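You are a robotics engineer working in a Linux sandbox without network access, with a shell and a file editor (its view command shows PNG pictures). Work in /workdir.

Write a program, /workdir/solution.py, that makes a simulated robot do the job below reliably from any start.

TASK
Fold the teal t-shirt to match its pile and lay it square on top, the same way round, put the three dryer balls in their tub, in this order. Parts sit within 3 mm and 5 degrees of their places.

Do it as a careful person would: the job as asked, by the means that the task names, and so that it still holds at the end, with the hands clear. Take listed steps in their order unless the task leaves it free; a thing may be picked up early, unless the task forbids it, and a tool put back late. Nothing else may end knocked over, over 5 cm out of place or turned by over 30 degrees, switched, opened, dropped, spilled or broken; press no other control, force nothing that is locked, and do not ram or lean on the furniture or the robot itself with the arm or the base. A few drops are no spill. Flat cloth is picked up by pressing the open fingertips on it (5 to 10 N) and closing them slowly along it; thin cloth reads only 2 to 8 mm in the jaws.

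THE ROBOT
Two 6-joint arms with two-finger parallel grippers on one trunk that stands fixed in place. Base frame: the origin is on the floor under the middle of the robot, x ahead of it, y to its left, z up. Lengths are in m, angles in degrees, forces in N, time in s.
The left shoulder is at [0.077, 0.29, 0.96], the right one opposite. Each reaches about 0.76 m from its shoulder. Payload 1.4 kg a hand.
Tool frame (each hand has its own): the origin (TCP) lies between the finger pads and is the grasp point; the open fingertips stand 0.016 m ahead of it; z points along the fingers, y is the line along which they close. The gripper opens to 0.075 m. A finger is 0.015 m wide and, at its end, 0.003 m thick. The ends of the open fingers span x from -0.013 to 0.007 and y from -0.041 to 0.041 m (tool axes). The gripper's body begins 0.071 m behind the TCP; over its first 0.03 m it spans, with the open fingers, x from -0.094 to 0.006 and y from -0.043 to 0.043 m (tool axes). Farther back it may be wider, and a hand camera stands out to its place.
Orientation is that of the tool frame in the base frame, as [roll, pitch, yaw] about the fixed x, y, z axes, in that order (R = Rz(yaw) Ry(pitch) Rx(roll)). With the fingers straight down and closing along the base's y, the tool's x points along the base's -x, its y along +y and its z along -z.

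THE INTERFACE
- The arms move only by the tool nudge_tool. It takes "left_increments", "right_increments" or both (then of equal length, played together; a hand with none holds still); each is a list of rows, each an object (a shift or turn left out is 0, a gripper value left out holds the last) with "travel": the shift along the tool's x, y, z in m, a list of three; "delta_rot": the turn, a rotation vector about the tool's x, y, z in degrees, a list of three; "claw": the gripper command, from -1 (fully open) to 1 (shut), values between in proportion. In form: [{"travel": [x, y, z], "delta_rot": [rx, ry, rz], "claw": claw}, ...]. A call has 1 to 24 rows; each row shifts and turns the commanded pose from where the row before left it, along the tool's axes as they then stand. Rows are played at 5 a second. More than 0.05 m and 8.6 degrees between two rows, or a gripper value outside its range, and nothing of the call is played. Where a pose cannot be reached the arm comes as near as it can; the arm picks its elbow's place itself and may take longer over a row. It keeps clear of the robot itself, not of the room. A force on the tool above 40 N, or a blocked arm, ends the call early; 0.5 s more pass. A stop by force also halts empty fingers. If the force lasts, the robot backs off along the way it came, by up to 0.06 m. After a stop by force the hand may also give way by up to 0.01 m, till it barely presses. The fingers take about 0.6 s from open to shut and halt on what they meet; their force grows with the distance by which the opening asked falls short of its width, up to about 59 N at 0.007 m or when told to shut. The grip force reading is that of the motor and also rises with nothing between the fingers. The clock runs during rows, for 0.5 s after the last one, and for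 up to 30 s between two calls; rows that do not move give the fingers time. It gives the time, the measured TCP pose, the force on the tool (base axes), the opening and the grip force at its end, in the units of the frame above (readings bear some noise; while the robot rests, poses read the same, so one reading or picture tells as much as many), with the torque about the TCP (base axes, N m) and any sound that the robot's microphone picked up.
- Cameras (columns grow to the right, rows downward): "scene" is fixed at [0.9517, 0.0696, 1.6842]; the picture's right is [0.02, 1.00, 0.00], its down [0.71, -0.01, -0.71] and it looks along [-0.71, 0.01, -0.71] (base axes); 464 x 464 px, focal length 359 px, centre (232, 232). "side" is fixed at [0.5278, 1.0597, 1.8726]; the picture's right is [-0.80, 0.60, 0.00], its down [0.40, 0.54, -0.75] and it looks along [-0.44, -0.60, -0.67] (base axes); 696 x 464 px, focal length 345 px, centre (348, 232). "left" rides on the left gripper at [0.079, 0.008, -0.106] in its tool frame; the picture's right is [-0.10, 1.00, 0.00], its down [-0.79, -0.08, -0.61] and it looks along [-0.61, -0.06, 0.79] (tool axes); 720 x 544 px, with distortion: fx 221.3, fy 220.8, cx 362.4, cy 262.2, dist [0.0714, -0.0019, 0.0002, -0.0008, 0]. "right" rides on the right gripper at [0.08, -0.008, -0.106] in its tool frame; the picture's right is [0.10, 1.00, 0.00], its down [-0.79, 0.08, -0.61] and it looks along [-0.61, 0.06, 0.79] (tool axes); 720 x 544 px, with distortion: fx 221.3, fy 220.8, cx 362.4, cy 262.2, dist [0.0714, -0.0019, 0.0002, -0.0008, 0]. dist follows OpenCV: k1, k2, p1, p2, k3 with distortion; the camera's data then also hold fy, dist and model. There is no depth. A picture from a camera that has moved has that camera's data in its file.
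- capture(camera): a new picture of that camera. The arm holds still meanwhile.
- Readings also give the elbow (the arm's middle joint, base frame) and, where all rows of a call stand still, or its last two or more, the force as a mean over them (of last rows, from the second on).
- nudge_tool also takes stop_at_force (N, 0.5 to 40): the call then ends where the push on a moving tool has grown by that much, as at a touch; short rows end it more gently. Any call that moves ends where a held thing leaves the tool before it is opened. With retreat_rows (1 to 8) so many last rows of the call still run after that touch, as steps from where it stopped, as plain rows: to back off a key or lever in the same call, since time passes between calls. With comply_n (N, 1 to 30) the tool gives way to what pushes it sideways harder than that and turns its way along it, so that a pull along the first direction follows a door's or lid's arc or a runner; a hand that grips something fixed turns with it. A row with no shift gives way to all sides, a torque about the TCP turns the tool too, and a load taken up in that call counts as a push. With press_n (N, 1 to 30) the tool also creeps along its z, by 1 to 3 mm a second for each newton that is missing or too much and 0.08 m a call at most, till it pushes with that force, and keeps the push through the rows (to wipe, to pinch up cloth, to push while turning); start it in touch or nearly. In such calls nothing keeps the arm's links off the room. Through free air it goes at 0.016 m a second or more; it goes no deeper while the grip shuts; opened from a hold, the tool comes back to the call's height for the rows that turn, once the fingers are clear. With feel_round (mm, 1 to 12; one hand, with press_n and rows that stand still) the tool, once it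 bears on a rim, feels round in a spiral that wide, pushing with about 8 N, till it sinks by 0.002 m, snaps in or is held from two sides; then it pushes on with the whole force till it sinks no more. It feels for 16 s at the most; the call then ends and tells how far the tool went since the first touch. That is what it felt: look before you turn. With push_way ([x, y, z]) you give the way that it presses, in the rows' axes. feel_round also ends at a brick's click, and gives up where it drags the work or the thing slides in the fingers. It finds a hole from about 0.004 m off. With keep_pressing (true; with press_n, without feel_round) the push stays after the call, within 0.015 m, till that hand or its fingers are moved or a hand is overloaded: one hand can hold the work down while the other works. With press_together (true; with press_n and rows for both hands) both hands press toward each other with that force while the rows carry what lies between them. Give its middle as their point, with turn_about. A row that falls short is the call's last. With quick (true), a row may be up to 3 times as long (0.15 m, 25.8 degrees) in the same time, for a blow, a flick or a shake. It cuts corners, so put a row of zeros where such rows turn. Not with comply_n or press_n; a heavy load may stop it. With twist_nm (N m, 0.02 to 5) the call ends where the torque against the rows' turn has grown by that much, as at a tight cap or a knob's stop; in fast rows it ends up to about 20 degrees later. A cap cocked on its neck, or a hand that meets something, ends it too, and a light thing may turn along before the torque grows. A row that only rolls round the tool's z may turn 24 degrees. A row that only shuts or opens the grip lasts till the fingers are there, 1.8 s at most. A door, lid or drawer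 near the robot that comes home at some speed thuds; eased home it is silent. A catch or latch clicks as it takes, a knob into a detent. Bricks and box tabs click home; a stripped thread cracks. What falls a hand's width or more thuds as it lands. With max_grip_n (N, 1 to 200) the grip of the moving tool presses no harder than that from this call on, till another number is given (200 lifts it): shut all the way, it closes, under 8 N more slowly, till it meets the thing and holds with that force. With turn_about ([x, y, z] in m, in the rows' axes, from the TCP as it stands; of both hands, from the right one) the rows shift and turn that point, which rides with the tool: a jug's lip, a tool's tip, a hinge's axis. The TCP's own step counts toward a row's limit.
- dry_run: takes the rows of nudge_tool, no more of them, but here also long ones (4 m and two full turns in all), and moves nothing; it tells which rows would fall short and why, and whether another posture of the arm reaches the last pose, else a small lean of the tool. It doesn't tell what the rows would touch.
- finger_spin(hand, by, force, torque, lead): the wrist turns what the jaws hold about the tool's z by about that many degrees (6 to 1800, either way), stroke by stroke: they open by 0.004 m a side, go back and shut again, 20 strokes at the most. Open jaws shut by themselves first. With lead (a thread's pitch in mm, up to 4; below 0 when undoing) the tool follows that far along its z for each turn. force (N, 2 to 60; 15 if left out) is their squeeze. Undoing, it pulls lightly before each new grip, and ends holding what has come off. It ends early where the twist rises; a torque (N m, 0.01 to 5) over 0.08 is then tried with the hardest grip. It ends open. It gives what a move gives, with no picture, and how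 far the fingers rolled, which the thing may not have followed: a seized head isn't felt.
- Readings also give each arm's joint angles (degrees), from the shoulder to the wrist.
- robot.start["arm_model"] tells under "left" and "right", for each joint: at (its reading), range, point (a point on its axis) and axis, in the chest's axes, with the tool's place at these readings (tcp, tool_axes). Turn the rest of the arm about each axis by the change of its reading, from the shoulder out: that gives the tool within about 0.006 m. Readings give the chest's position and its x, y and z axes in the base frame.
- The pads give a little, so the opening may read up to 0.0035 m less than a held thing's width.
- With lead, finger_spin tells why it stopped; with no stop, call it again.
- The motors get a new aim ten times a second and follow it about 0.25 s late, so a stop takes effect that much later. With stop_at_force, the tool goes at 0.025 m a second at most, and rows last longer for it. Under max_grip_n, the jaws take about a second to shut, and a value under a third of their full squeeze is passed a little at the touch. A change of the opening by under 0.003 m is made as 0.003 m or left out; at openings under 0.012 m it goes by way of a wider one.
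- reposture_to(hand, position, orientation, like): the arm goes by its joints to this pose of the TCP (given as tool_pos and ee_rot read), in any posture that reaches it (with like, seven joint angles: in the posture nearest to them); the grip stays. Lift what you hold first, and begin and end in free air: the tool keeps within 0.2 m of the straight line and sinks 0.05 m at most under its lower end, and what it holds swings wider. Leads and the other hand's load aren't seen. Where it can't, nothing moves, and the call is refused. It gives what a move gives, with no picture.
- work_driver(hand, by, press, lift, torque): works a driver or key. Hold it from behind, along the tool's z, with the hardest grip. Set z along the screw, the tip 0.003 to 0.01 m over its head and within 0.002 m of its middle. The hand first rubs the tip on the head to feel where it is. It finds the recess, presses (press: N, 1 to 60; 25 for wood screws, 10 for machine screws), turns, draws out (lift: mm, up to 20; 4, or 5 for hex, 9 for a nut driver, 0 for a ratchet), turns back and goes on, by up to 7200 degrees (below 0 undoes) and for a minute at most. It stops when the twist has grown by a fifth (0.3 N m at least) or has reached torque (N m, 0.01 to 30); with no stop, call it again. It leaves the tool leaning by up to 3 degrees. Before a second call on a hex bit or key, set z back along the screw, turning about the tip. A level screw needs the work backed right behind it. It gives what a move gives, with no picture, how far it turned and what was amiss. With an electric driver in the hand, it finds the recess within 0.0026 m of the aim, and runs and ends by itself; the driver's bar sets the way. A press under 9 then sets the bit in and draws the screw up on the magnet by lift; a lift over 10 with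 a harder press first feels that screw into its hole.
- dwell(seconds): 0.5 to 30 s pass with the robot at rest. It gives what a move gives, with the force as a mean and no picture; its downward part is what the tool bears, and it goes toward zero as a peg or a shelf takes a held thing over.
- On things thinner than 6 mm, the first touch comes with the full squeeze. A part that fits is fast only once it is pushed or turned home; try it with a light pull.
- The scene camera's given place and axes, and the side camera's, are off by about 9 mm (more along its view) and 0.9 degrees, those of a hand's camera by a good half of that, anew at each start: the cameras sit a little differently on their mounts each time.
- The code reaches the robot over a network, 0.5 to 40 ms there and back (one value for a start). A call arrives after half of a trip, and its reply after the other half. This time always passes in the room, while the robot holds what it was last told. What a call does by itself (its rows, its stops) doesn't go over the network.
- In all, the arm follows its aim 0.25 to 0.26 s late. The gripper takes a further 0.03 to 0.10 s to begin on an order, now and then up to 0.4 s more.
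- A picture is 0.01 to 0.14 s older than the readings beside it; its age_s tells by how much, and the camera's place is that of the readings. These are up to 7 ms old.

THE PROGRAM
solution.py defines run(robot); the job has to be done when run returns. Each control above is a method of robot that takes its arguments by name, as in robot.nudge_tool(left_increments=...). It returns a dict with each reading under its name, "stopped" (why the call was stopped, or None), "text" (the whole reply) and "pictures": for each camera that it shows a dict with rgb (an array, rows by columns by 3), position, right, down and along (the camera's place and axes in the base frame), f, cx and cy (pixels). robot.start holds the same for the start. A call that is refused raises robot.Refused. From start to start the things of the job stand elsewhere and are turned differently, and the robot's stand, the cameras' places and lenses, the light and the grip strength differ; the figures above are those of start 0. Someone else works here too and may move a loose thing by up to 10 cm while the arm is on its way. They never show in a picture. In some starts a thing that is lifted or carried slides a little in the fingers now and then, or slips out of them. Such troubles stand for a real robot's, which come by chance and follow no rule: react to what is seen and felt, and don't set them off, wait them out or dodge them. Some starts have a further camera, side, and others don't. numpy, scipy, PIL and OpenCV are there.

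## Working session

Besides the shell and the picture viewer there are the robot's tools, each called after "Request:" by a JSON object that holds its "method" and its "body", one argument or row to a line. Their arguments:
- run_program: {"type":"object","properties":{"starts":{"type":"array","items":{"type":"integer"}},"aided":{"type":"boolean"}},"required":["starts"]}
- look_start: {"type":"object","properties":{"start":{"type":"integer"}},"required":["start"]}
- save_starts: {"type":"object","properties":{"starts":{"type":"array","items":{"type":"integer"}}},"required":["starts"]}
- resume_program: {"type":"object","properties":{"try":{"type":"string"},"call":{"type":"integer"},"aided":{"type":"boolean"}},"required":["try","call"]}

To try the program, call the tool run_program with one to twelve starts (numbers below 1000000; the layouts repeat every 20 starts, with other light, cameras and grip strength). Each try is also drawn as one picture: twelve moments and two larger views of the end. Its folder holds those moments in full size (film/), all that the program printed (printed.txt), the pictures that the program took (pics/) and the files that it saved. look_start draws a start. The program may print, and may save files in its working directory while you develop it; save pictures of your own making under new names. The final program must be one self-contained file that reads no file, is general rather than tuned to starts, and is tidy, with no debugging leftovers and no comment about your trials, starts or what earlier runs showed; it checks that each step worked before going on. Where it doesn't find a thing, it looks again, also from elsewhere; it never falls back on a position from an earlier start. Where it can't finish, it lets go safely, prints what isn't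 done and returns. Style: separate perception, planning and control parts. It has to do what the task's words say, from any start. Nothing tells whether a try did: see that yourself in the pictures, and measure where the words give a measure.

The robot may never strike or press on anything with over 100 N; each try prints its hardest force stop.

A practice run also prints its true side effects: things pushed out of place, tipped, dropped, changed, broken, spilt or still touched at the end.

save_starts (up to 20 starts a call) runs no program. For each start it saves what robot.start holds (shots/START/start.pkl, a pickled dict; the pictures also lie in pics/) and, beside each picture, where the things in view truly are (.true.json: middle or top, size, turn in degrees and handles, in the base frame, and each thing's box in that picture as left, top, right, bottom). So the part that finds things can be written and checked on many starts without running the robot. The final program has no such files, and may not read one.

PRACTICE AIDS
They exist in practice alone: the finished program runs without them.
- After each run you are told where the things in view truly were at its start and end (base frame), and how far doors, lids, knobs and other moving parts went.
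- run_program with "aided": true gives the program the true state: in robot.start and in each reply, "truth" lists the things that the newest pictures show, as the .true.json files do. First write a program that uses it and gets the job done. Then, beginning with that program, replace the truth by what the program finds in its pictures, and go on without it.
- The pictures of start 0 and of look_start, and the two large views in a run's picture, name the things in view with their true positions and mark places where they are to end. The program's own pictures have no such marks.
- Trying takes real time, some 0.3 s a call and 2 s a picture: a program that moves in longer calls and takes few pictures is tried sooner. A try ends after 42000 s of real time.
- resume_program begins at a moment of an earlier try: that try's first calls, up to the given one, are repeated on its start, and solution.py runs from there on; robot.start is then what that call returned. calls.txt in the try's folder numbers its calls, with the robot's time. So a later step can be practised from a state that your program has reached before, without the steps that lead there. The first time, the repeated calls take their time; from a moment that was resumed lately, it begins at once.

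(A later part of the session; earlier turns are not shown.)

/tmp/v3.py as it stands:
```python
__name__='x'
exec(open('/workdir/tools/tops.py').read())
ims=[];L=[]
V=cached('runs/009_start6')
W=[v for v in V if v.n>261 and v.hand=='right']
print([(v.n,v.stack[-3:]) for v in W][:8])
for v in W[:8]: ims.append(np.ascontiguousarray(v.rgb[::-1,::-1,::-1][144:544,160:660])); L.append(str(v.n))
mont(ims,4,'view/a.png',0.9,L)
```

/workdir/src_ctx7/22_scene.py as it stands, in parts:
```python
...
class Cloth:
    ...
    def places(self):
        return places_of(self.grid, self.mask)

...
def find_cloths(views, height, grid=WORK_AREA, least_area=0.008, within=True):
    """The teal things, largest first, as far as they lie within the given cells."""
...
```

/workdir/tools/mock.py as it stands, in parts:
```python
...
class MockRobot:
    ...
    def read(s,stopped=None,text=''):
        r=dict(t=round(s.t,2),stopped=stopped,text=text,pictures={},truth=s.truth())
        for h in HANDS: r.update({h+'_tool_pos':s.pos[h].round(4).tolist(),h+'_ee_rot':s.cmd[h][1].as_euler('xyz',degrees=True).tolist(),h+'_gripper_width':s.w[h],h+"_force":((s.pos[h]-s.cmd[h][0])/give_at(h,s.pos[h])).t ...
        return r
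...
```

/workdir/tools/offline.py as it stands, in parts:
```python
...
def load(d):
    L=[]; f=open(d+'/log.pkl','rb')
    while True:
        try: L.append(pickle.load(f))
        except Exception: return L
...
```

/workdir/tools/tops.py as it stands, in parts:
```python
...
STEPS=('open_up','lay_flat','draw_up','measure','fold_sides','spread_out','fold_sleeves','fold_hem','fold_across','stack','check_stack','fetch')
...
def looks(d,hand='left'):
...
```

```bash
cd /workdir; cat > /tmp/p1.py <<'E'
import pickle,glob,numpy as np,re,ast
from scipy.spatial.transform import Rotation as R
SH={'left':np.array([0.06,0.3]),'right':np.array([0.06,-0.3])}
rows=[]
for d in sorted(glob.glob('/workdir/runs/01[03]_start*')):
    f=open(d+'/log.pkl','rb'); E=[]
    while True:
        try: E.append(pickle.load(f))
        except EOFError: break
    E=[e for e in E if 'left_tool_pos' in e]
    for i,e in enumerate(E):
        if e['name']=='nudge_tool' and 'pinch' in e['stack'] and 'grip' in e['stack']:
            for h in ('left','right'):
                if h+'_increments' in e['args']:
                    p=np.array(e[h+'_tool_pos']); p0=np.array(E[i-1][h+'_tool_pos']); r=R.from_euler('xyz',e[h+'_ee_rot'],degrees=True)
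                    j=i-1
                    while 'press' in E[j]['stack']: j-=1
                    ph=np.array(E[j][h+'_tool_pos'])
                    out=(p[:2]-SH[h]); rad=np.linalg.norm(out); out/=rad
                    rows.append((rad,np.degrees(np.arccos(min(1,-r.apply([0,0,1])[2]))),e[h+'_gripper_width'],(p-p0)[:2]@out,(p0-ph)[:2]@out,h=='left',e['t']-E[i-1]['t'],e['real']))
A=np.array(rows,float)
for lo,hi in ((0,.3),(.3,.45),(.45,.52),(.52,.56),(.56,.59),(.59,.61),(.61,.63),(.63,.7)):
    B=A[(A[:,0]>=lo)&(A[:,0]<hi)]
    if len(B): print(lo,hi,len(B),'lean %.0f'%B[:,1].mean(),'empty',(B[:,2]<0.0008).sum(),'slide in close %.1f mm'%(B[:,3].mean()*1e3),'hover->press %.1f +- %.1f'%(B[:,4].mean()*1e3,B[:,4].std()*1e3),'t %.1f real %.0f'%(B[:,6].mean(),B[:,7].mean()))
E
python /tmp/p1.py
```

```text
0 0.3 99 lean 3 empty 0 slide in close 5.1 mm hover->press -1.2 +- 4.5 t 1.8 real 73
0.3 0.45 120 lean 3 empty 0 slide in close 1.6 mm hover->press 1.2 +- 5.1 t 1.2 real 47
0.45 0.52 77 lean 8 empty 1 slide in close 9.3 mm hover->press 4.3 +- 5.7 t 1.3 real 50
0.52 0.56 14 lean 21 empty 0 slide in close 6.9 mm hover->press 10.5 +- 5.8 t 1.2 real 48
0.56 0.59 19 lean 31 empty 0 slide in close 5.9 mm hover->press 15.8 +- 5.9 t 1.4 real 63
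0.59 0.61 21 lean 37 empty 0 slide in close 4.2 mm hover->press 19.2 +- 5.0 t 1.2 real 48
0.61 0.63 46 lean 38 empty 27 slide in close 4.1 mm hover->press 17.9 +- 8.9 t 1.5 real 48
0.63 0.7 64 lean 43 empty 32 slide in close 3.8 mm hover->press 25.3 +- 9.9 t 1.4 real 38
```

```bash
cd /workdir; cat > /tmp/p2.py <<'E'
__name__='x'
exec(open('/workdir/tools/tops.py').read())
for n in (11,26,6,7):
    for a,b,P in looks(f'runs/013_start{n}'):
        st=[s for s in a.stack if s in STEPS][-1:]
        if st and st[0] in('measure','fold_hem','fold_sleeves'):
            c=find_cloths([a,b],0.745)
            c=[q for q in c if q.places.mean(0)[1]>0][0]; p=c.places; far=np.quantile(p[:,0],0.995); near=np.quantile(p[:,0],0.002)
            s=''
            for x in (far-0.02,far-0.05,far-0.1,near+0.24,near+0.17,near+0.1,near+0.04):
                q=p[abs(p[:,0]-x)<0.005,1]; s+=' [%3.0f %3.0f =%3.0f]'%(q.min()*1e3,q.max()*1e3,np.ptp(q)*1e3)
            print(n,a.n,st[0][:8],'x %.3f %.3f'%(near,far),s,'N',P[4,:2])
E
python /tmp/p2.py; grep -n "HEM_PULL\|HANGING_SLACK" src_ctx5/*.py | head -3; for n in 0 3 4 6 7; do sed -n '/== fold_across/,/== stack/p' runs/009_start$n/notes.txt | grep -E 'box|held|hem|let go|carried' | cut -c1-260; done; for d in runs/01[03]_start*; do sed -n 2p $d/notes.txt | sed -E "s/.*\]\] Box/Box/; s/ Box.*'centre'/ centre/; s/'size.*'yaw/ yaw/" | cut -c1-150; done
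```

```text
11 156 measure x 0.232 0.684  [ 60 418 =358] [ 64 420 =356] [ 70 420 =350] [ 76 422 =346] [ 58 484 =426] [ 32 494 =462] [ 74 406 =332] N [0.23  0.249]
11 184 fold_sle x 0.230 0.680  [ 74 412 =338] [ 84 414 =330] [ 98 414 =316] [124 412 =288] [134 476 =342] [146 486 =340] [156 396 =240] N [0.229 0.238]
11 206 fold_hem x 0.228 0.682  [ 74 400 =326] [ 86 394 =308] [100 386 =286] [128 370 =242] [140 364 =224] [154 364 =210] [168 352 =184] N [0.231 0.25 ]
11 226 fold_hem x 0.240 0.708  [158 376 =218] [154 372 =218] [148 366 =218] [142 354 =212] [136 354 =218] [146 354 =208] [162 342 =180] N [0.244 0.245]
11 245 fold_hem x 0.250 0.724  [170 310 =140] [164 318 =154] [158 330 =172] [148 352 =204] [142 356 =214] [150 358 =208] [166 346 =180] N [0.255 0.25 ]
26 160 measure x 0.242 0.680  [ 98 438 =340] [104 432 =328] [106 430 =324] [114 424 =310] [110 428 =318] [ 80 446 =366] [168 376 =208] N [0.235 0.243]
26 242 measure x 0.232 0.708  [ 80 426 =346] [ 82 426 =344] [ 84 426 =342] [ 86 430 =344] [ 42 442 =400] [ -2 468 =470] [ 88 412 =324] N [0.226 0.257]
26 270 fold_sle x 0.232 0.704  [ 80 420 =340] [ 98 420 =322] [110 422 =312] [138 428 =290] [150 442 =292] [162 468 =306] [172 410 =238] N [0.228 0.255]
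26 292 fold_hem x 0.228 0.702  [ 82 408 =326] [ 96 406 =310] [110 402 =292] [142 394 =252] [156 386 =230] [170 380 =210] [184 372 =188] N [0.224 0.267]
26 311 fold_hem x 0.240 0.722  [158 384 =226] [156 384 =228] [154 384 =230] [146 380 =234] [146 376 =230] [160 372 =212] [176 366 =190] N [0.238 0.262]
26 331 fold_hem x 0.270 0.746  [176 324 =148] [172 324 =152] [168 334 =166] [158 374 =216] [156 384 =228] [174 386 =212] [194 374 =180] N [0.274 0.285]
6 151 measure x 0.243 0.684  [ 80 432 =352] [ 80 426 =346] [ 78 424 =346] [ 78 422 =344] [ 54 474 =420] [ 16 504 =488] [ 86 402 =316] N [0.241 0.243]
6 179 fold_sle x 0.244 0.680  [ 82 428 =346] [106 422 =316] [116 420 =304] [132 416 =284] [138 470 =332] [148 506 =358] [158 404 =246] N [0.243 0.232]
6 201 fold_hem x 0.240 0.682  [ 80 414 =334] [102 400 =298] [118 392 =274] [138 374 =236] [146 370 =224] [160 368 =208] [172 364 =192] N [0.241 0.247]
6 228 fold_hem x 0.240 0.680  [ 80 414 =334] [ 98 400 =302] [118 390 =272] [138 374 =236] [146 370 =224] [160 368 =208] [172 364 =192] N [0.241 0.247]
7 158 measure x 0.232 0.680  [ 96 440 =344] [ 96 438 =342] [ 90 432 =342] [ 82 424 =342] [ 46 468 =422] [  6 508 =502] [ 76 424 =348] N [0.23  0.237]
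7 186 fold_sle x 0.234 0.674  [ 88 436 =348] [110 432 =322] [120 428 =308] [136 420 =284] [138 464 =326] [144 506 =362] [150 426 =276] N [0.233 0.229]
7 208 fold_hem x 0.232 0.678  [ 88 432 =344] [108 424 =316] [120 410 =290] [138 388 =250] [146 374 =228] [154 366 =212] [162 354 =192] N [0.232 0.243]
7 420 measure x 0.238 0.682  [100 442 =342] [ 98 436 =338] [ 94 432 =338] [ 88 424 =336] [ 58 428 =370] [ 16 452 =436] [ 84 404 =320] N [0.234 0.232]
7 448 fold_sle x 0.240 0.678  [ 94 438 =344] [112 432 =320] [120 428 =308] [140 422 =282] [142 426 =284] [144 450 =306] [152 406 =254] N [0.238 0.228]
src_ctx5/60_job.py:8:HEM_PULL, HANGING_SLACK = 0.3, 0.11  # the hem's distance from the lifted shoulders, and the lift that the sag takes up
src_ctx5/60_job.py:191:        handler.carry([[station(0, strip.length - beyond - HEM_PULL + HANGING_SLACK)]], 0.2, headings, END_LEAN)
src_ctx5/60_job.py:193:        hem = find_hem([scout.eyes.look(hand) for hand in HANDS], axis, -HEM_PULL)
214 t=198   box Box([0.501, 0.18] hd -177.3 L 0.461 W 0.203) match 0.89
223 t=212   held {'left': [0.305, 0.248], 'right': [0.295, 0.097]} [(0.0046, 15, -83), (0.0031, 26, 90)] ([[705, 189, 748], [719, 148, 763], [372, 115, 748], [377, 170, 755], [288, 137, 754]], 0.787)
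230 t=215   hem -0.269 [0.568, 0.198] ([[537, 186, 746], [548, 144, 763], [318, 124, 927], [295, 172, 934], [279, 138, 1009]], 1.029)
232 t=218   carried {'left': [0.36, 0.253, 0.927], 'right': [0.366, 0.123, 0.927]} {'left': [0.572, 0.263, 0.77], 'right': [0.579, 0.133, 0.77]} [0.0041, 0.0031]
234 t=221   let go ([[570, 197, 745], [583, 151, 757], [488, 133, 765], [505, 177, 766], [578, 156, 778]], 0.787)
233 t=213   box Box([0.5, 0.23] hd -178.0 L 0.475 W 0.200) match 0.93
242 t=226   held {'left': [0.33, 0.303], 'right': [0.29, 0.139]} [(0.0061, 14, -82), (0.002, 21, 88)] ([[701, 288, 749], [740, 168, 760], [392, 238, 757], [375, 232, 773], [270, 194, 742]], 0.791)
249 t=229   hem -0.265 [0.572, 0.24] ([[548, 302, 748], [563, 178, 761], [341, 218, 793], [331, 233, 945], [277, 188, 959]], 1.012)
251 t=232   carried {'left': [0.348, 0.308, 0.909], 'right': [0.353, 0.158, 0.909]} {'left': [0.54, 0.314, 0.771], 'right': [0.545, 0.164, 0.771]} [0.0041, 0.002]
253 t=235   let go ([[562, 308, 748], [584, 182, 761], [384, 208, 767], [539, 244, 751], [499, 188, 777]], 0.814)
216 t=194   box Box([0.495, 0.183] hd -176.3 L 0.475 W 0.208) match 0.91
225 t=206   held {'left': [0.296, 0.247], 'right': [0.275, 0.1]} [(0.0025, 15, -82), (0.0045, 26, 90)] ([[716, 227, 758], [668, 146, 763], [407, 213, 754], [399, 154, 769], [273, 188, 743]], 0.775)
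232 t=210   hem -0.245 [0.532, 0.193] ([[507, 228, 756], [478, 131, 763], [303, 215, 900], [327, 294, 858], [269, 188, 1019]], 1.05)
234 t=213   carried {'left': [0.305, 0.25, 0.926], 'right': [0.314, 0.108, 0.926]} {'left': [0.515, 0.263, 0.771], 'right': [0.524, 0.121, 0.771]} [0.0025, 0.0042]
236 t=215   let go ([[525, 229, 749], [502, 140, 755], [396, 211, 745], [402, 285, 761], [515, 195, 765]], 0.79)
209 t=191   box Box([0.49, 0.211] hd 178.0 L 0.471 W 0.190) match 0.92
218 t=204   held {'left': [0.316, 0.298], 'right': [0.274, 0.148]} [(0.0057, 15, -90), (0.0054, 22, 82)] ([[711, 211, 760], [697, 197, 761], [379, 191, 745], [389, 227, 755], [280, 222, 743]], 0.782)
225 t=207   hem -0.288 [0.581, 0.218] ([[565, 224, 758], [553, 216, 758], [310, 207, 876], [341, 244, 877], [279, 222, 975]], 0.995)
227 t=210   carried {'left': [0.369, 0.297, 0.918], 'right': [0.364, 0.154, 0.918]} {'left': [0.571, 0.29, 0.77], 'right': [0.566, 0.147, 0.77]} [0.0027, 0.0035]
229 t=213   let go ([[589, 225, 756], [578, 218, 757], [454, 241, 750], [465, 253, 753], [572, 212, 761]], 0.789)
228 t=212   box Box([0.476, 0.219] hd -178.0 L 0.479 W 0.197) match 0.93
237 t=225   held {'left': [0.279, 0.29], 'right': [0.271, 0.138]} [(0.0034, 15, -82), (0.0057, 26, -270)] ([[682, 339, 752], [684, 213, 755], [353, 229, 745], [325, 205, 769], [262, 222, 745]], 0.785)
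244 t=228   hem -0.304 [0.575, 0.234] ([[547, 332, 751], [540, 207, 755], [279, 237, 895], [320, 180, 913], [256, 227, 985]], 1.0)
246 t=231   carried {'left': [0.349, 0.291, 0.917], 'right': [0.353, 0.161, 0.917]} {'left': [0.551, 0.298, 0.769], 'right': [0.555, 0.168, 0.769]} [0.003, 0.0053]
248 t=235   let go ([[570, 335, 744], [566, 219, 751], [464, 265, 774], [493, 226, 745], [542, 236, 770]], 0.795)
Box([0.413, -0.382] hd 6.5 L 0.227 W 0.204) 0.7776 centre: [0.428, -0.383, 0.75],  yaw': -86.0, 'tilt': 0, 'foot_top_z': [0.738, 0.762]}]
Box([0.389, -0.367] hd -1.1 L 0.224 W 0.198) 0.7743 centre: [0.4, -0.377, 0.75],  yaw': -93.0, 'tilt': 0, 'foot_top_z': [0.738, 0.762]}]
Box([0.41, -0.38] hd -6.3 L 0.225 W 0.201) 0.7765 centre: [0.422, -0.393, 0.75],  yaw': -97.0, 'tilt': 0, 'foot_top_z': [0.738, 0.762]}]
Box([0.423, -0.381] hd -1.4 L 0.227 W 0.205) 0.778 centre: [0.436, -0.388, 0.75],  yaw': -94.0, 'tilt': 0, 'foot_top_z': [0.738, 0.762]}]
Box([0.409, -0.382] hd -8.8 L 0.227 W 0.203) 0.7779 centre: [0.42, -0.397, 0.75],  yaw': -100.0, 'tilt': 0, 'foot_top_z': [0.738, 0.762]}]
Box([0.387, -0.374] hd 4.5 L 0.226 W 0.201) 0.7763 centre: [0.4, -0.376, 0.75],  yaw': -89.0, 'tilt': 0, 'foot_top_z': [0.738, 0.762]}]
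Box([0.366, -0.384] hd 1.4 L 0.224 W 0.197) 0.7752 centre: [0.378, -0.394, 0.75],  yaw': -91.0, 'tilt': 0, 'foot_top_z': [0.738, 0.762]}]
Box([0.405, -0.387] hd 5.6 L 0.224 W 0.198) 0.7766 centre: [0.423, -0.388, 0.75],  yaw': -84.0, 'tilt': 0, 'foot_top_z': [0.738, 0.762]}]
Box([0.406, -0.373] hd -3.1 L 0.227 W 0.200) 0.777 centre: [0.42, -0.381, 0.75],  yaw': -94.0, 'tilt': 0, 'foot_top_z': [0.738, 0.762]}]
Box([0.381, -0.387] hd 3.6 L 0.226 W 0.200) 0.7777999999999999 centre: [0.399, -0.389, 0.75],  yaw': -88.0, 'tilt': 0, 'foot_top_z': [0.738, 0.762]}]
Box([0.371, -0.382] hd -0.9 L 0.225 W 0.199) 0.7761 centre: [0.382, -0.388, 0.75],  yaw': -92.0, 'tilt': 0, 'foot_top_z': [0.738, 0.762]}]
Box([0.378, -0.387] hd 4.6 L 0.226 W 0.202) 0.7767999999999999 centre: [0.392, -0.389, 0.75],  yaw': -88.0, 'tilt': 0, 'foot_top_z': [0.738, 0.762]}]
Box([0.414, -0.383] hd 7.2 L 0.229 W 0.204) 0.7766 centre: [0.428, -0.383, 0.75],  yaw': -86.0, 'tilt': 0, 'foot_top_z': [0.738, 0.762]}]
Box([0.424, -0.382] hd -2.0 L 0.228 W 0.204) 0.7781 centre: [0.436, -0.388, 0.75],  yaw': -94.0, 'tilt': 0, 'foot_top_z': [0.738, 0.762]}]
Box([0.414, -0.384] hd 7.0 L 0.228 W 0.203) 0.7776 centre: [0.428, -0.383, 0.75],  yaw': -86.0, 'tilt': 0, 'foot_top_z': [0.738, 0.762]}]
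Box([0.354, -0.382] hd 1.5 L 0.223 W 0.201) 0.7746999999999999 centre: [0.378, -0.394, 0.75],  yaw': -91.0, 'tilt': 0, 'foot_top_z': [0.738, 0.762]}]
Box([0.407, -0.373] hd -1.7 L 0.228 W 0.200) 0.7767 centre: [0.42, -0.381, 0.75],  yaw': -94.0, 'tilt': 0, 'foot_top_z': [0.738, 0.762]}]
Box([0.371, -0.382] hd -1.7 L 0.225 W 0.200) 0.7767 centre: [0.382, -0.388, 0.75],  yaw': -92.0, 'tilt': 0, 'foot_top_z': [0.738, 0.762]}]
Box([0.376, -0.385] hd 1.7 L 0.225 W 0.201) 0.7774 centre: [0.392, -0.389, 0.75],  yaw': -88.0, 'tilt': 0, 'foot_top_z': [0.738, 0.762]}]
Box([0.366, -0.384] hd 1.2 L 0.224 W 0.197) 0.7749 centre: [0.378, -0.394, 0.75],  yaw': -91.0, 'tilt': 0, 'foot_top_z': [0.738, 0.762]}]
Box([0.406, -0.372] hd -3.0 L 0.227 W 0.202) 0.7774 centre: [0.42, -0.381, 0.75],  yaw': -94.0, 'tilt': 0, 'foot_top_z': [0.738, 0.762]}]
Box([0.382, -0.388] hd 6.4 L 0.228 W 0.200) 0.7777999999999999 centre: [0.399, -0.389, 0.75],  yaw': -88.0, 'tilt': 0, 'foot_top_z': [0.738, 0.762]}]
Box([0.37, -0.381] hd -0.3 L 0.223 W 0.200) 0.777 centre: [0.382, -0.388, 0.75],  yaw': -92.0, 'tilt': 0, 'foot_top_z': [0.738, 0.762]}]
Box([0.378, -0.387] hd 4.6 L 0.226 W 0.202) 0.7765 centre: [0.392, -0.389, 0.75],  yaw': -88.0, 'tilt': 0, 'foot_top_z': [0.738, 0.762]}]
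```

```bash
cd /workdir; cat src/22_scene.py
```

```text
# ======================================================================================
# Perception: the table and the things on it
# ======================================================================================

WORK_AREA = Grid((0.12, -0.7), (0.9, 0.7))
BALL_RADIUS = 0.0245
BALL_HEIGHT, RIM_HEIGHT = 0.033, 0.049  # of the balls' middles and of the tub's rim, over the table


@dataclass
class Box:
    """A level rectangle: its middle, the way of its length, length, width and height above the floor."""
    middle: np.ndarray
    way: np.ndarray
    length: float
    width: float
    height: float

    def place(self, along, across):
        return self.middle + along * self.way + across * left_of(self.way)

    def local(self, places):
        return (np.asarray(places)[..., :2] - self.middle) @ np.column_stack([self.way, left_of(self.way)])

    def corners(self, margin=0.0):
        return np.array([self.place(a * (self.length / 2 + margin), b * (self.width / 2 + margin))
                         for a, b in ((-1, -1), (-1, 1), (1, 1), (1, -1))])

    def outside(self, places):
        """How far outside the rectangle places are; below 0 inside."""
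        return (np.abs(self.local(places)) - (self.length / 2, self.width / 2)).max(-1)


@dataclass
class Table:
    """The top's height, its near and left edges, where its free part ends on the right, and the board that lies there."""
    height: float
    near: float
    left: float
    right: float
    board: np.ndarray

    def cells(self, grid):
        places = grid.points(0)
        return (places[..., 0] > self.near - 0.045) & (places[..., 1] < self.left + 0.004)


@dataclass
class Cloth:
    """A teal thing from above: the cells that it covers, those of its white print, the cells in sight, and its height."""
    grid: Grid
    mask: np.ndarray
    printed: np.ndarray = None
    seen: np.ndarray = None
    height: float = 0.0

    @property
    def places(self):
        return places_of(self.grid, self.mask)

    @property
    def area(self):
        return self.mask.sum() * self.grid.step ** 2

    @property
    def rim(self):
        contours = cv2.findContours(self.mask.astype(np.uint8), cv2.RETR_EXTERNAL, cv2.CHAIN_APPROX_NONE)[0]
        return self.grid.place(max(contours, key=len)[:, 0, ::-1])

    @property
    def shows_print(self):
        return self.printed.sum() * self.grid.step ** 2 > 0.0002

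    def match(self, box):
        """The share of their joint area that both the cloth and the rectangle cover."""
        shape = self.grid.paint(box.corners())
        return (self.mask & shape).sum() / (self.mask | shape).sum()


def blobs(grid, mask, least_area):
    """The connected parts of a mask, largest first."""
    _, labels, stats, _ = cv2.connectedComponentsWithStats(mask.astype(np.uint8))
    order = 1 + np.argsort(-stats[1:, cv2.CC_STAT_AREA])
    return [labels == index for index in order if stats[index, cv2.CC_STAT_AREA] * grid.step ** 2 > least_area]


def morph(grid, mask, operation, radius):
    return cv2.morphologyEx(mask.astype(np.uint8), operation, grid.disc(radius)) > 0


def places_of(grid, mask):
    return grid.place(np.argwhere(mask))


def hull_of(grid, mask):
    return grid.paint(cv2.convexHull(places_of(grid, mask).astype(np.float32))[:, 0])


def from_above(views, grid, height):
    """The views blended into one picture of a level plane, the steepest counting most; and the cells in sight."""
    points = grid.points(height)
    total, weights = np.zeros(points.shape), np.zeros(grid.shape)
    for view in views:
        rgb, shown = view.sample(points)
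        steepness = (view.position[2] - height) / np.linalg.norm(points - view.position, axis=-1)
        weight = steepness ** 12 * np.minimum(ndimage.distance_transform_edt(shown) * grid.step, 0.03)
        total += rgb * weight[..., None]
        weights += weight
    return (total / np.maximum(weights, 1e-30)[..., None]).astype(np.uint8), weights > 0


def find_height(views, grid, heights, test):
    """The height at which the views agree best about what passes a colour test."""
    def discord(height):
        samples = [view.sample(grid.points(height)) for view in views]
        shown = np.sum([shown for _, shown in samples], axis=0)
        passed = np.sum([test(rgb) & shown for rgb, shown in samples], axis=0)
        return (passed * (shown - passed)).sum() / max((passed * (shown - 1)).sum(), 1) if (passed > 1).any() else 1.0

    return float(min(heights, key=discord))


def box_along(places, way, height, trim=0.015):
    """The rectangle that places fill, its length along way; small bumps on its sides are left out."""
    axes = np.column_stack([way, left_of(way)])
    low, high = np.quantile(places @ axes, [trim, 1 - trim], axis=0)
    return Box(axes @ (low + high) / 2, np.asarray(way, float), *((high - low) / (1 - 2 * trim)), height)


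def box_around(places, toward, height):
    """The smallest such rectangle whose length lies about along toward."""
    boxes = [box_along(places[::3], way_of(heading_of(toward) + turn), height) for turn in np.arange(-45.0, 45.0)]
    return min(boxes, key=lambda box: box.length * box.width)


def find_table_height(views):
    coarse = Grid((0.15, -0.7), (0.9, 0.7), 0.006)
    height = find_height(views, coarse, np.arange(0.6, 0.9, 0.02), is_wood)
    return find_height(views, coarse, height + np.arange(-0.02, 0.021, 0.004), is_wood)


def find_table(views, height):
    """The table's free part, which ends on the right at the board with the balls; None if it is not in sight."""
    grid = WORK_AREA
    rgb, seen = from_above(views, grid, height)
    bare = seen & (is_wood(rgb) | is_teal(rgb))
    parts = blobs(grid, morph(grid, morph(grid, bare, cv2.MORPH_CLOSE, 0.004), cv2.MORPH_OPEN, 0.006), 0.2)
    if not parts:
        return None
    top = parts[0]
    near = grid.low[0] + grid.step * np.quantile(top.argmax(0)[top.any(0)], 0.2)
    rows = top[grid.cell([near + 0.1, 0])[0]:grid.cell([near + 0.5, 0])[0]]
    left = grid.low[1] + grid.step * np.median(rows.shape[1] - 1 - rows[:, ::-1].argmax(1))
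    things = blobs(grid, morph(grid, seen & ~top, cv2.MORPH_OPEN, 0.02), 0.01)
    boards = [thing for thing in things if (thing & is_purple(rgb)).sum() * grid.step ** 2 > BALL_RADIUS ** 2]
    if not boards:
        return None
    board = places_of(grid, boards[0])
    return Table(height, near, left, float(np.quantile(board[:, 1], 0.99)), board.mean(0))


def find_cloths(views, height, grid=WORK_AREA, least_area=0.008, within=True):
    """The teal things, largest first, as far as they lie within the given cells."""
    rgb, seen = from_above(views, grid, height)
    seen = seen & within
    dyed = morph(grid, morph(grid, is_teal(rgb) & seen, cv2.MORPH_CLOSE, 0.002), cv2.MORPH_OPEN, 0.002)
    white = morph(grid, is_white(rgb) & seen, cv2.MORPH_OPEN, 0.004)
    patches = blobs(grid, white, 0.00015)
    printed = np.zeros(grid.shape, bool)
    for patch in patches:
        rim = morph(grid, patch, cv2.MORPH_DILATE, 0.008) & ~morph(grid, patch, cv2.MORPH_DILATE, 0.004) & seen
        if rim.any() and dyed[rim].mean() > 0.4 and patch.sum() * grid.step ** 2 < 0.012:
            printed |= patch
    joined = dyed | morph(grid, dyed | printed, cv2.MORPH_CLOSE, 0.006) & morph(grid, printed, cv2.MORPH_DILATE, 0.008)
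    return [Cloth(grid, ndimage.binary_fill_holes(part), printed & part, seen, height)
            for part in blobs(grid, joined, least_area)]


def find_pile(views, height):
    """The top of the pile, its length pointing from the printed fold to the collar; None if it is not in sight."""
    for cloth in find_cloths(views, height):
        if cloth.shows_print:
            box = box_around(cloth.places, cloth.places.mean(0) - places_of(cloth.grid, cloth.printed).mean(0), height)
            if cloth.match(box) > 0.88 and box.middle[1] < 0:
                return box
    return None


def find_tub(views, table):
    """The rim of the square white tub; None if it is not in sight. Its near side blends with the wall below it."""
    grid, height = WORK_AREA, table.height + RIM_HEIGHT
    rgb, seen = from_above(views, grid, height)
    rgb = cv2.GaussianBlur(rgb, (0, 0), 1.5)
    wood = blobs(grid, morph(grid, is_wood(rgb) & seen, cv2.MORPH_OPEN, 0.006), 0.02)
    if not wood:
        return None
    red, blue = chroma(rgb)
    white = seen & hull_of(grid, np.any(wood, axis=0)) & (red > -0.12) & (red < 0.3) & (blue > -0.095) & (rgb[..., 1] > 30)
    solid = morph(grid, ndimage.binary_fill_holes(white), cv2.MORPH_OPEN, 0.036)
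    for part in blobs(grid, solid, 0.008):
        places = places_of(grid, morph(grid, part, cv2.MORPH_DILATE, 0.008) & white)
        rim = box_along(places[places[:, 0] > places[:, 0].max() - 0.09], np.array([1.0, 0.0]), height)
        if 0.11 < rim.width < 0.17 and distance(rim.middle, table.board) < 0.25:
            return Box(rim.place((rim.length - rim.width) / 2, 0), rim.way, rim.width, rim.width, height)
    return None


def find_balls(views, height, grid=WORK_AREA):
    """Middles of the purple balls, taken to lie at this height."""
    rgb, seen = from_above(views, grid, height)
    depth = ndimage.distance_transform_edt(morph(grid, is_purple(rgb) & seen, cv2.MORPH_CLOSE, 0.004)) * grid.step
    depth = cv2.GaussianBlur(depth, (0, 0), 0.003 / grid.step)
    balls = []
    while depth.max() > 0.4 * BALL_RADIUS and len(balls) < 6:
        peak = grid.place(np.unravel_index(depth.argmax(), depth.shape))
        apart = np.linalg.norm(grid.points(height)[..., :2] - peak, axis=-1)
        core = depth * (apart < 0.6 * BALL_RADIUS) > 0.7 * depth.max()
        balls.append(at(places_of(grid, core).mean(0), height))
        depth[apart < 1.5 * BALL_RADIUS] = 0
    return balls
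```

```bash
cd /workdir; ls; wc -l src/*.py src_ctx5/*.py; cat exp/v3.py exp/c2.py
```

```text
exp
pics
runs
shots
solution.py
src
src_ctx4
src_ctx5
src_ctx7
start0
tools
view
    60 src/10_geometry.py
   204 src/20_camera.py
   222 src/22_scene.py
   214 src/24_shirt.py
   152 src/30_motion.py
   207 src/32_plans.py
   131 src/40_control.py
   321 src/50_handling.py
   341 src/60_job.py
    60 src_ctx5/10_geometry.py
   204 src_ctx5/20_camera.py
   222 src_ctx5/22_scene.py
   163 src_ctx5/24_shirt.py
   152 src_ctx5/30_motion.py
   187 src_ctx5/32_plans.py
   127 src_ctx5/40_control.py
   285 src_ctx5/50_handling.py
   361 src_ctx5/60_job.py
  3613 total
MINUTES=116
ROUND=((0.15,0.68),(0.5,0.98),(0.85,0.72),(1.0,0.0))
def VARIANTS(n):
    order=[0,4,8,9,20,24,28,29,6,7,11,26]; k=order.index(n) if n in order else n%12
    a,b,c=k%2,k//2%2,k//4%2
    V=dict(FOLD_BITE=(0.03,0.045)[a^b],ARC=(ARC,ROUND)[b],LEAST_MATCH=0.65,SIZE_TOLERANCE=0.1)
    if k>=8: return V
    V.update(BY_HEM=replace(BY_HEM,side=0.24,end=0.45,back=0.385,speed=(0.24,0.34)[a^c]),THICKNESS=0.01,LEAST_FLAT=0.68,SLEEVE_GRIP=(None,0.315)[a])
    if c and a==b: V.update(LAST_PITCH=0.0,LIP=0.01)
    return V
_run=run
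VARIANTS=globals().get('VARIANTS',lambda n:{})
def rnd(x):
    if isinstance(x,dict): return {k:rnd(v) for k,v in x.items()}
    if isinstance(x,Box): return 'Box(%s hd %.1f L %.3f W %.3f)'%(rnd(x.middle),heading_of(x.way),x.length,x.width)
    if isinstance(x,Spread): return 'Spread(ov %.3f dbl %d o %s hd %.0f shr %.2f)'%(x.overlap,x.doubled,rnd(x.origin),x.heading,x.shrink)
    if isinstance(x,(list,tuple)): return [rnd(v) for v in x]
    if isinstance(x,(np.ndarray,float,np.floating)): return np.round(np.asarray(x,float),3).tolist()
    return x
def run(robot):
    global print; import builtins; print=builtins.print
    bot=Logged(robot,globals().get('MINUTES',100)); G=globals(); saved=[]; say=print
    def patch(owner,name,new):
        d=owner if isinstance(owner,dict) else None; old=d[name] if d is not None else getattr(owner,name); saved.append((owner,name,old))
        d.__setitem__(name,new) if d is not None else setattr(owner,name,new); return old
    def shirt():
        t=bot.thing('teal t-shirt') if bot.truth else None
        return t and ((np.array(t[0]['own_corners']+[t[0]['neck']])*1000).round().astype(int).tolist(),t[0].get('top_z'))
    def spy(owner,name,before=None,after=None):
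        def new(*a,**k):
            if before: before(*a)
            r=old(*a,**k)
            if after: after(r,*a)
            return r
        new.__name__=name; old=patch(owner,name,new)
    def shots(*a):
        for c in ('scene','side'):
            if c in bot.start['pictures']: bot.capture(camera=c)
    V=VARIANTS(bot.number); bot.note('variant',V)
    for k,v in V.items(): patch(G,k,v)
    print=lambda *a:bot.note('PRINT',*a); jobs=[]
    for n in ('open_up','fetch','spread_out','measure','fold_sleeves','fold_hem','fold_across','stack','check_stack'):
        spy(ShirtJob,n,lambda s,n=n:(jobs.append(s),bot.note('==',n,'min %.0f'%((time.time()-bot.t0)/60),shirt())))
    spy(Scout,'survey',None,lambda r,s:bot.note(rnd(list(vars(s.table).values())),rnd(s.pile),s.pile.height,rnd(s.tub),bot.truth and bot.thing('folded teal t-shirt')[-1:]))
    spy(Scout,'shift_at',None,lambda r,s,v,c,g:bot.note('  closer',rnd(g.edge),(r*1000).round().tolist(),'slant %.1f lean %.0f'%(np.degrees(np.arcsin(v.turn.apply([0,1,0])[2])),np.degrees(np.arccos(min(1,-v.turn.apply([0,0,1])[2]))))))
    spy(Handler,'press',None,lambda r,s,p:bot.note('  pressed',[(h,round(s.arms.push(h),1),rnd(s.arms.lag(h)),rnd(s.arms.tip(h)[2])) for h in p]))
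    spy(Handler,'pinch',None,lambda r,s,*a:bot.note('  held',rnd(r),[(s.arms.opening(h),round(np.degrees(np.arccos(min(1,-s.arms.turn(h).apply([0,0,1])[2])))),round(s.arms.heading(h))) for h in r],shirt()))
    spy(Handler,'carry',None,lambda r,s,*a:(len(a)>3 and a[3]==END_LEAN and shots()) or bot.note('  carried',[rnd(list(q.values())) for q in r[:2]+r[2:][-1:]],'at',[rnd(s.arms.tip(h)) for h in r[0]],[s.arms.opening(h) for h in r[0]],shirt()))
    spy(Handler,'hang',None,lambda r,s,l:(shots(),bot.note('  hung',rnd(list(vars(l).values())),rnd(r),shirt())))
    spy(Handler,'let_go',lambda s:s.holding and shots(),lambda r,s:bot.note('  let go',shirt()))
    spy(ShirtJob,'follow_body',None,lambda r,s:bot.note('  body',rnd(s.body),'shoulders',rnd([shoulder_edge(r,s.body,k) for k in (1,-1)])))
    spy(G,'find_spread',None,lambda r,c,*a:bot.note('  spread',rnd(r),'print %.1f'%(c.printed.sum()*0.04)))
    spy(G,'find_fold',None,lambda r,*a:bot.note('  fold edge',rnd(r)))
    spy(G,'find_strip',None,lambda r,c,b:bot.note('  strip',rnd(r),'match %.2f'%c.match(r)))
    spy(G,'fold_grips',lambda c,b,*a:bot.note('  box',rnd(b),'match %.2f length %.3f'%(c.match(b),length_of(c,b))))
    spy(G,'find_body',None,lambda r,c,f:bot.note('  first body',rnd(r),'length %.3f'%length_of(c,r)))
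    spy(Scout,'look_at_pile',None,lambda r,s:(shots(),bot.note('  pile',rnd(r))))
    spy(BallJob,'run',lambda s:(shots(),bot.note('== balls',bot.truth and bot.thing('teal t-shirt'))),lambda r,s:bot.note('missing',r))
    spy(BallJob,'look',None,lambda r,s:bot.note('  balls',rnd(r),rnd(s.scout.tub),bot.truth and [t['centre'] for t in bot.thing('dryer ball')]))
    try:
        try: _run(bot)
        except Late:
            bot.note('LATE'); say('late')
    except BaseException: bot.note(traceback.format_exc()); say('failed')
    finally:
        print=say
        for owner,name,old in saved[::-1]: owner.__setitem__(name,old) if isinstance(owner,dict) else setattr(owner,name,old)
    print('min %.0f'%((time.time()-bot.t0)/60))
```

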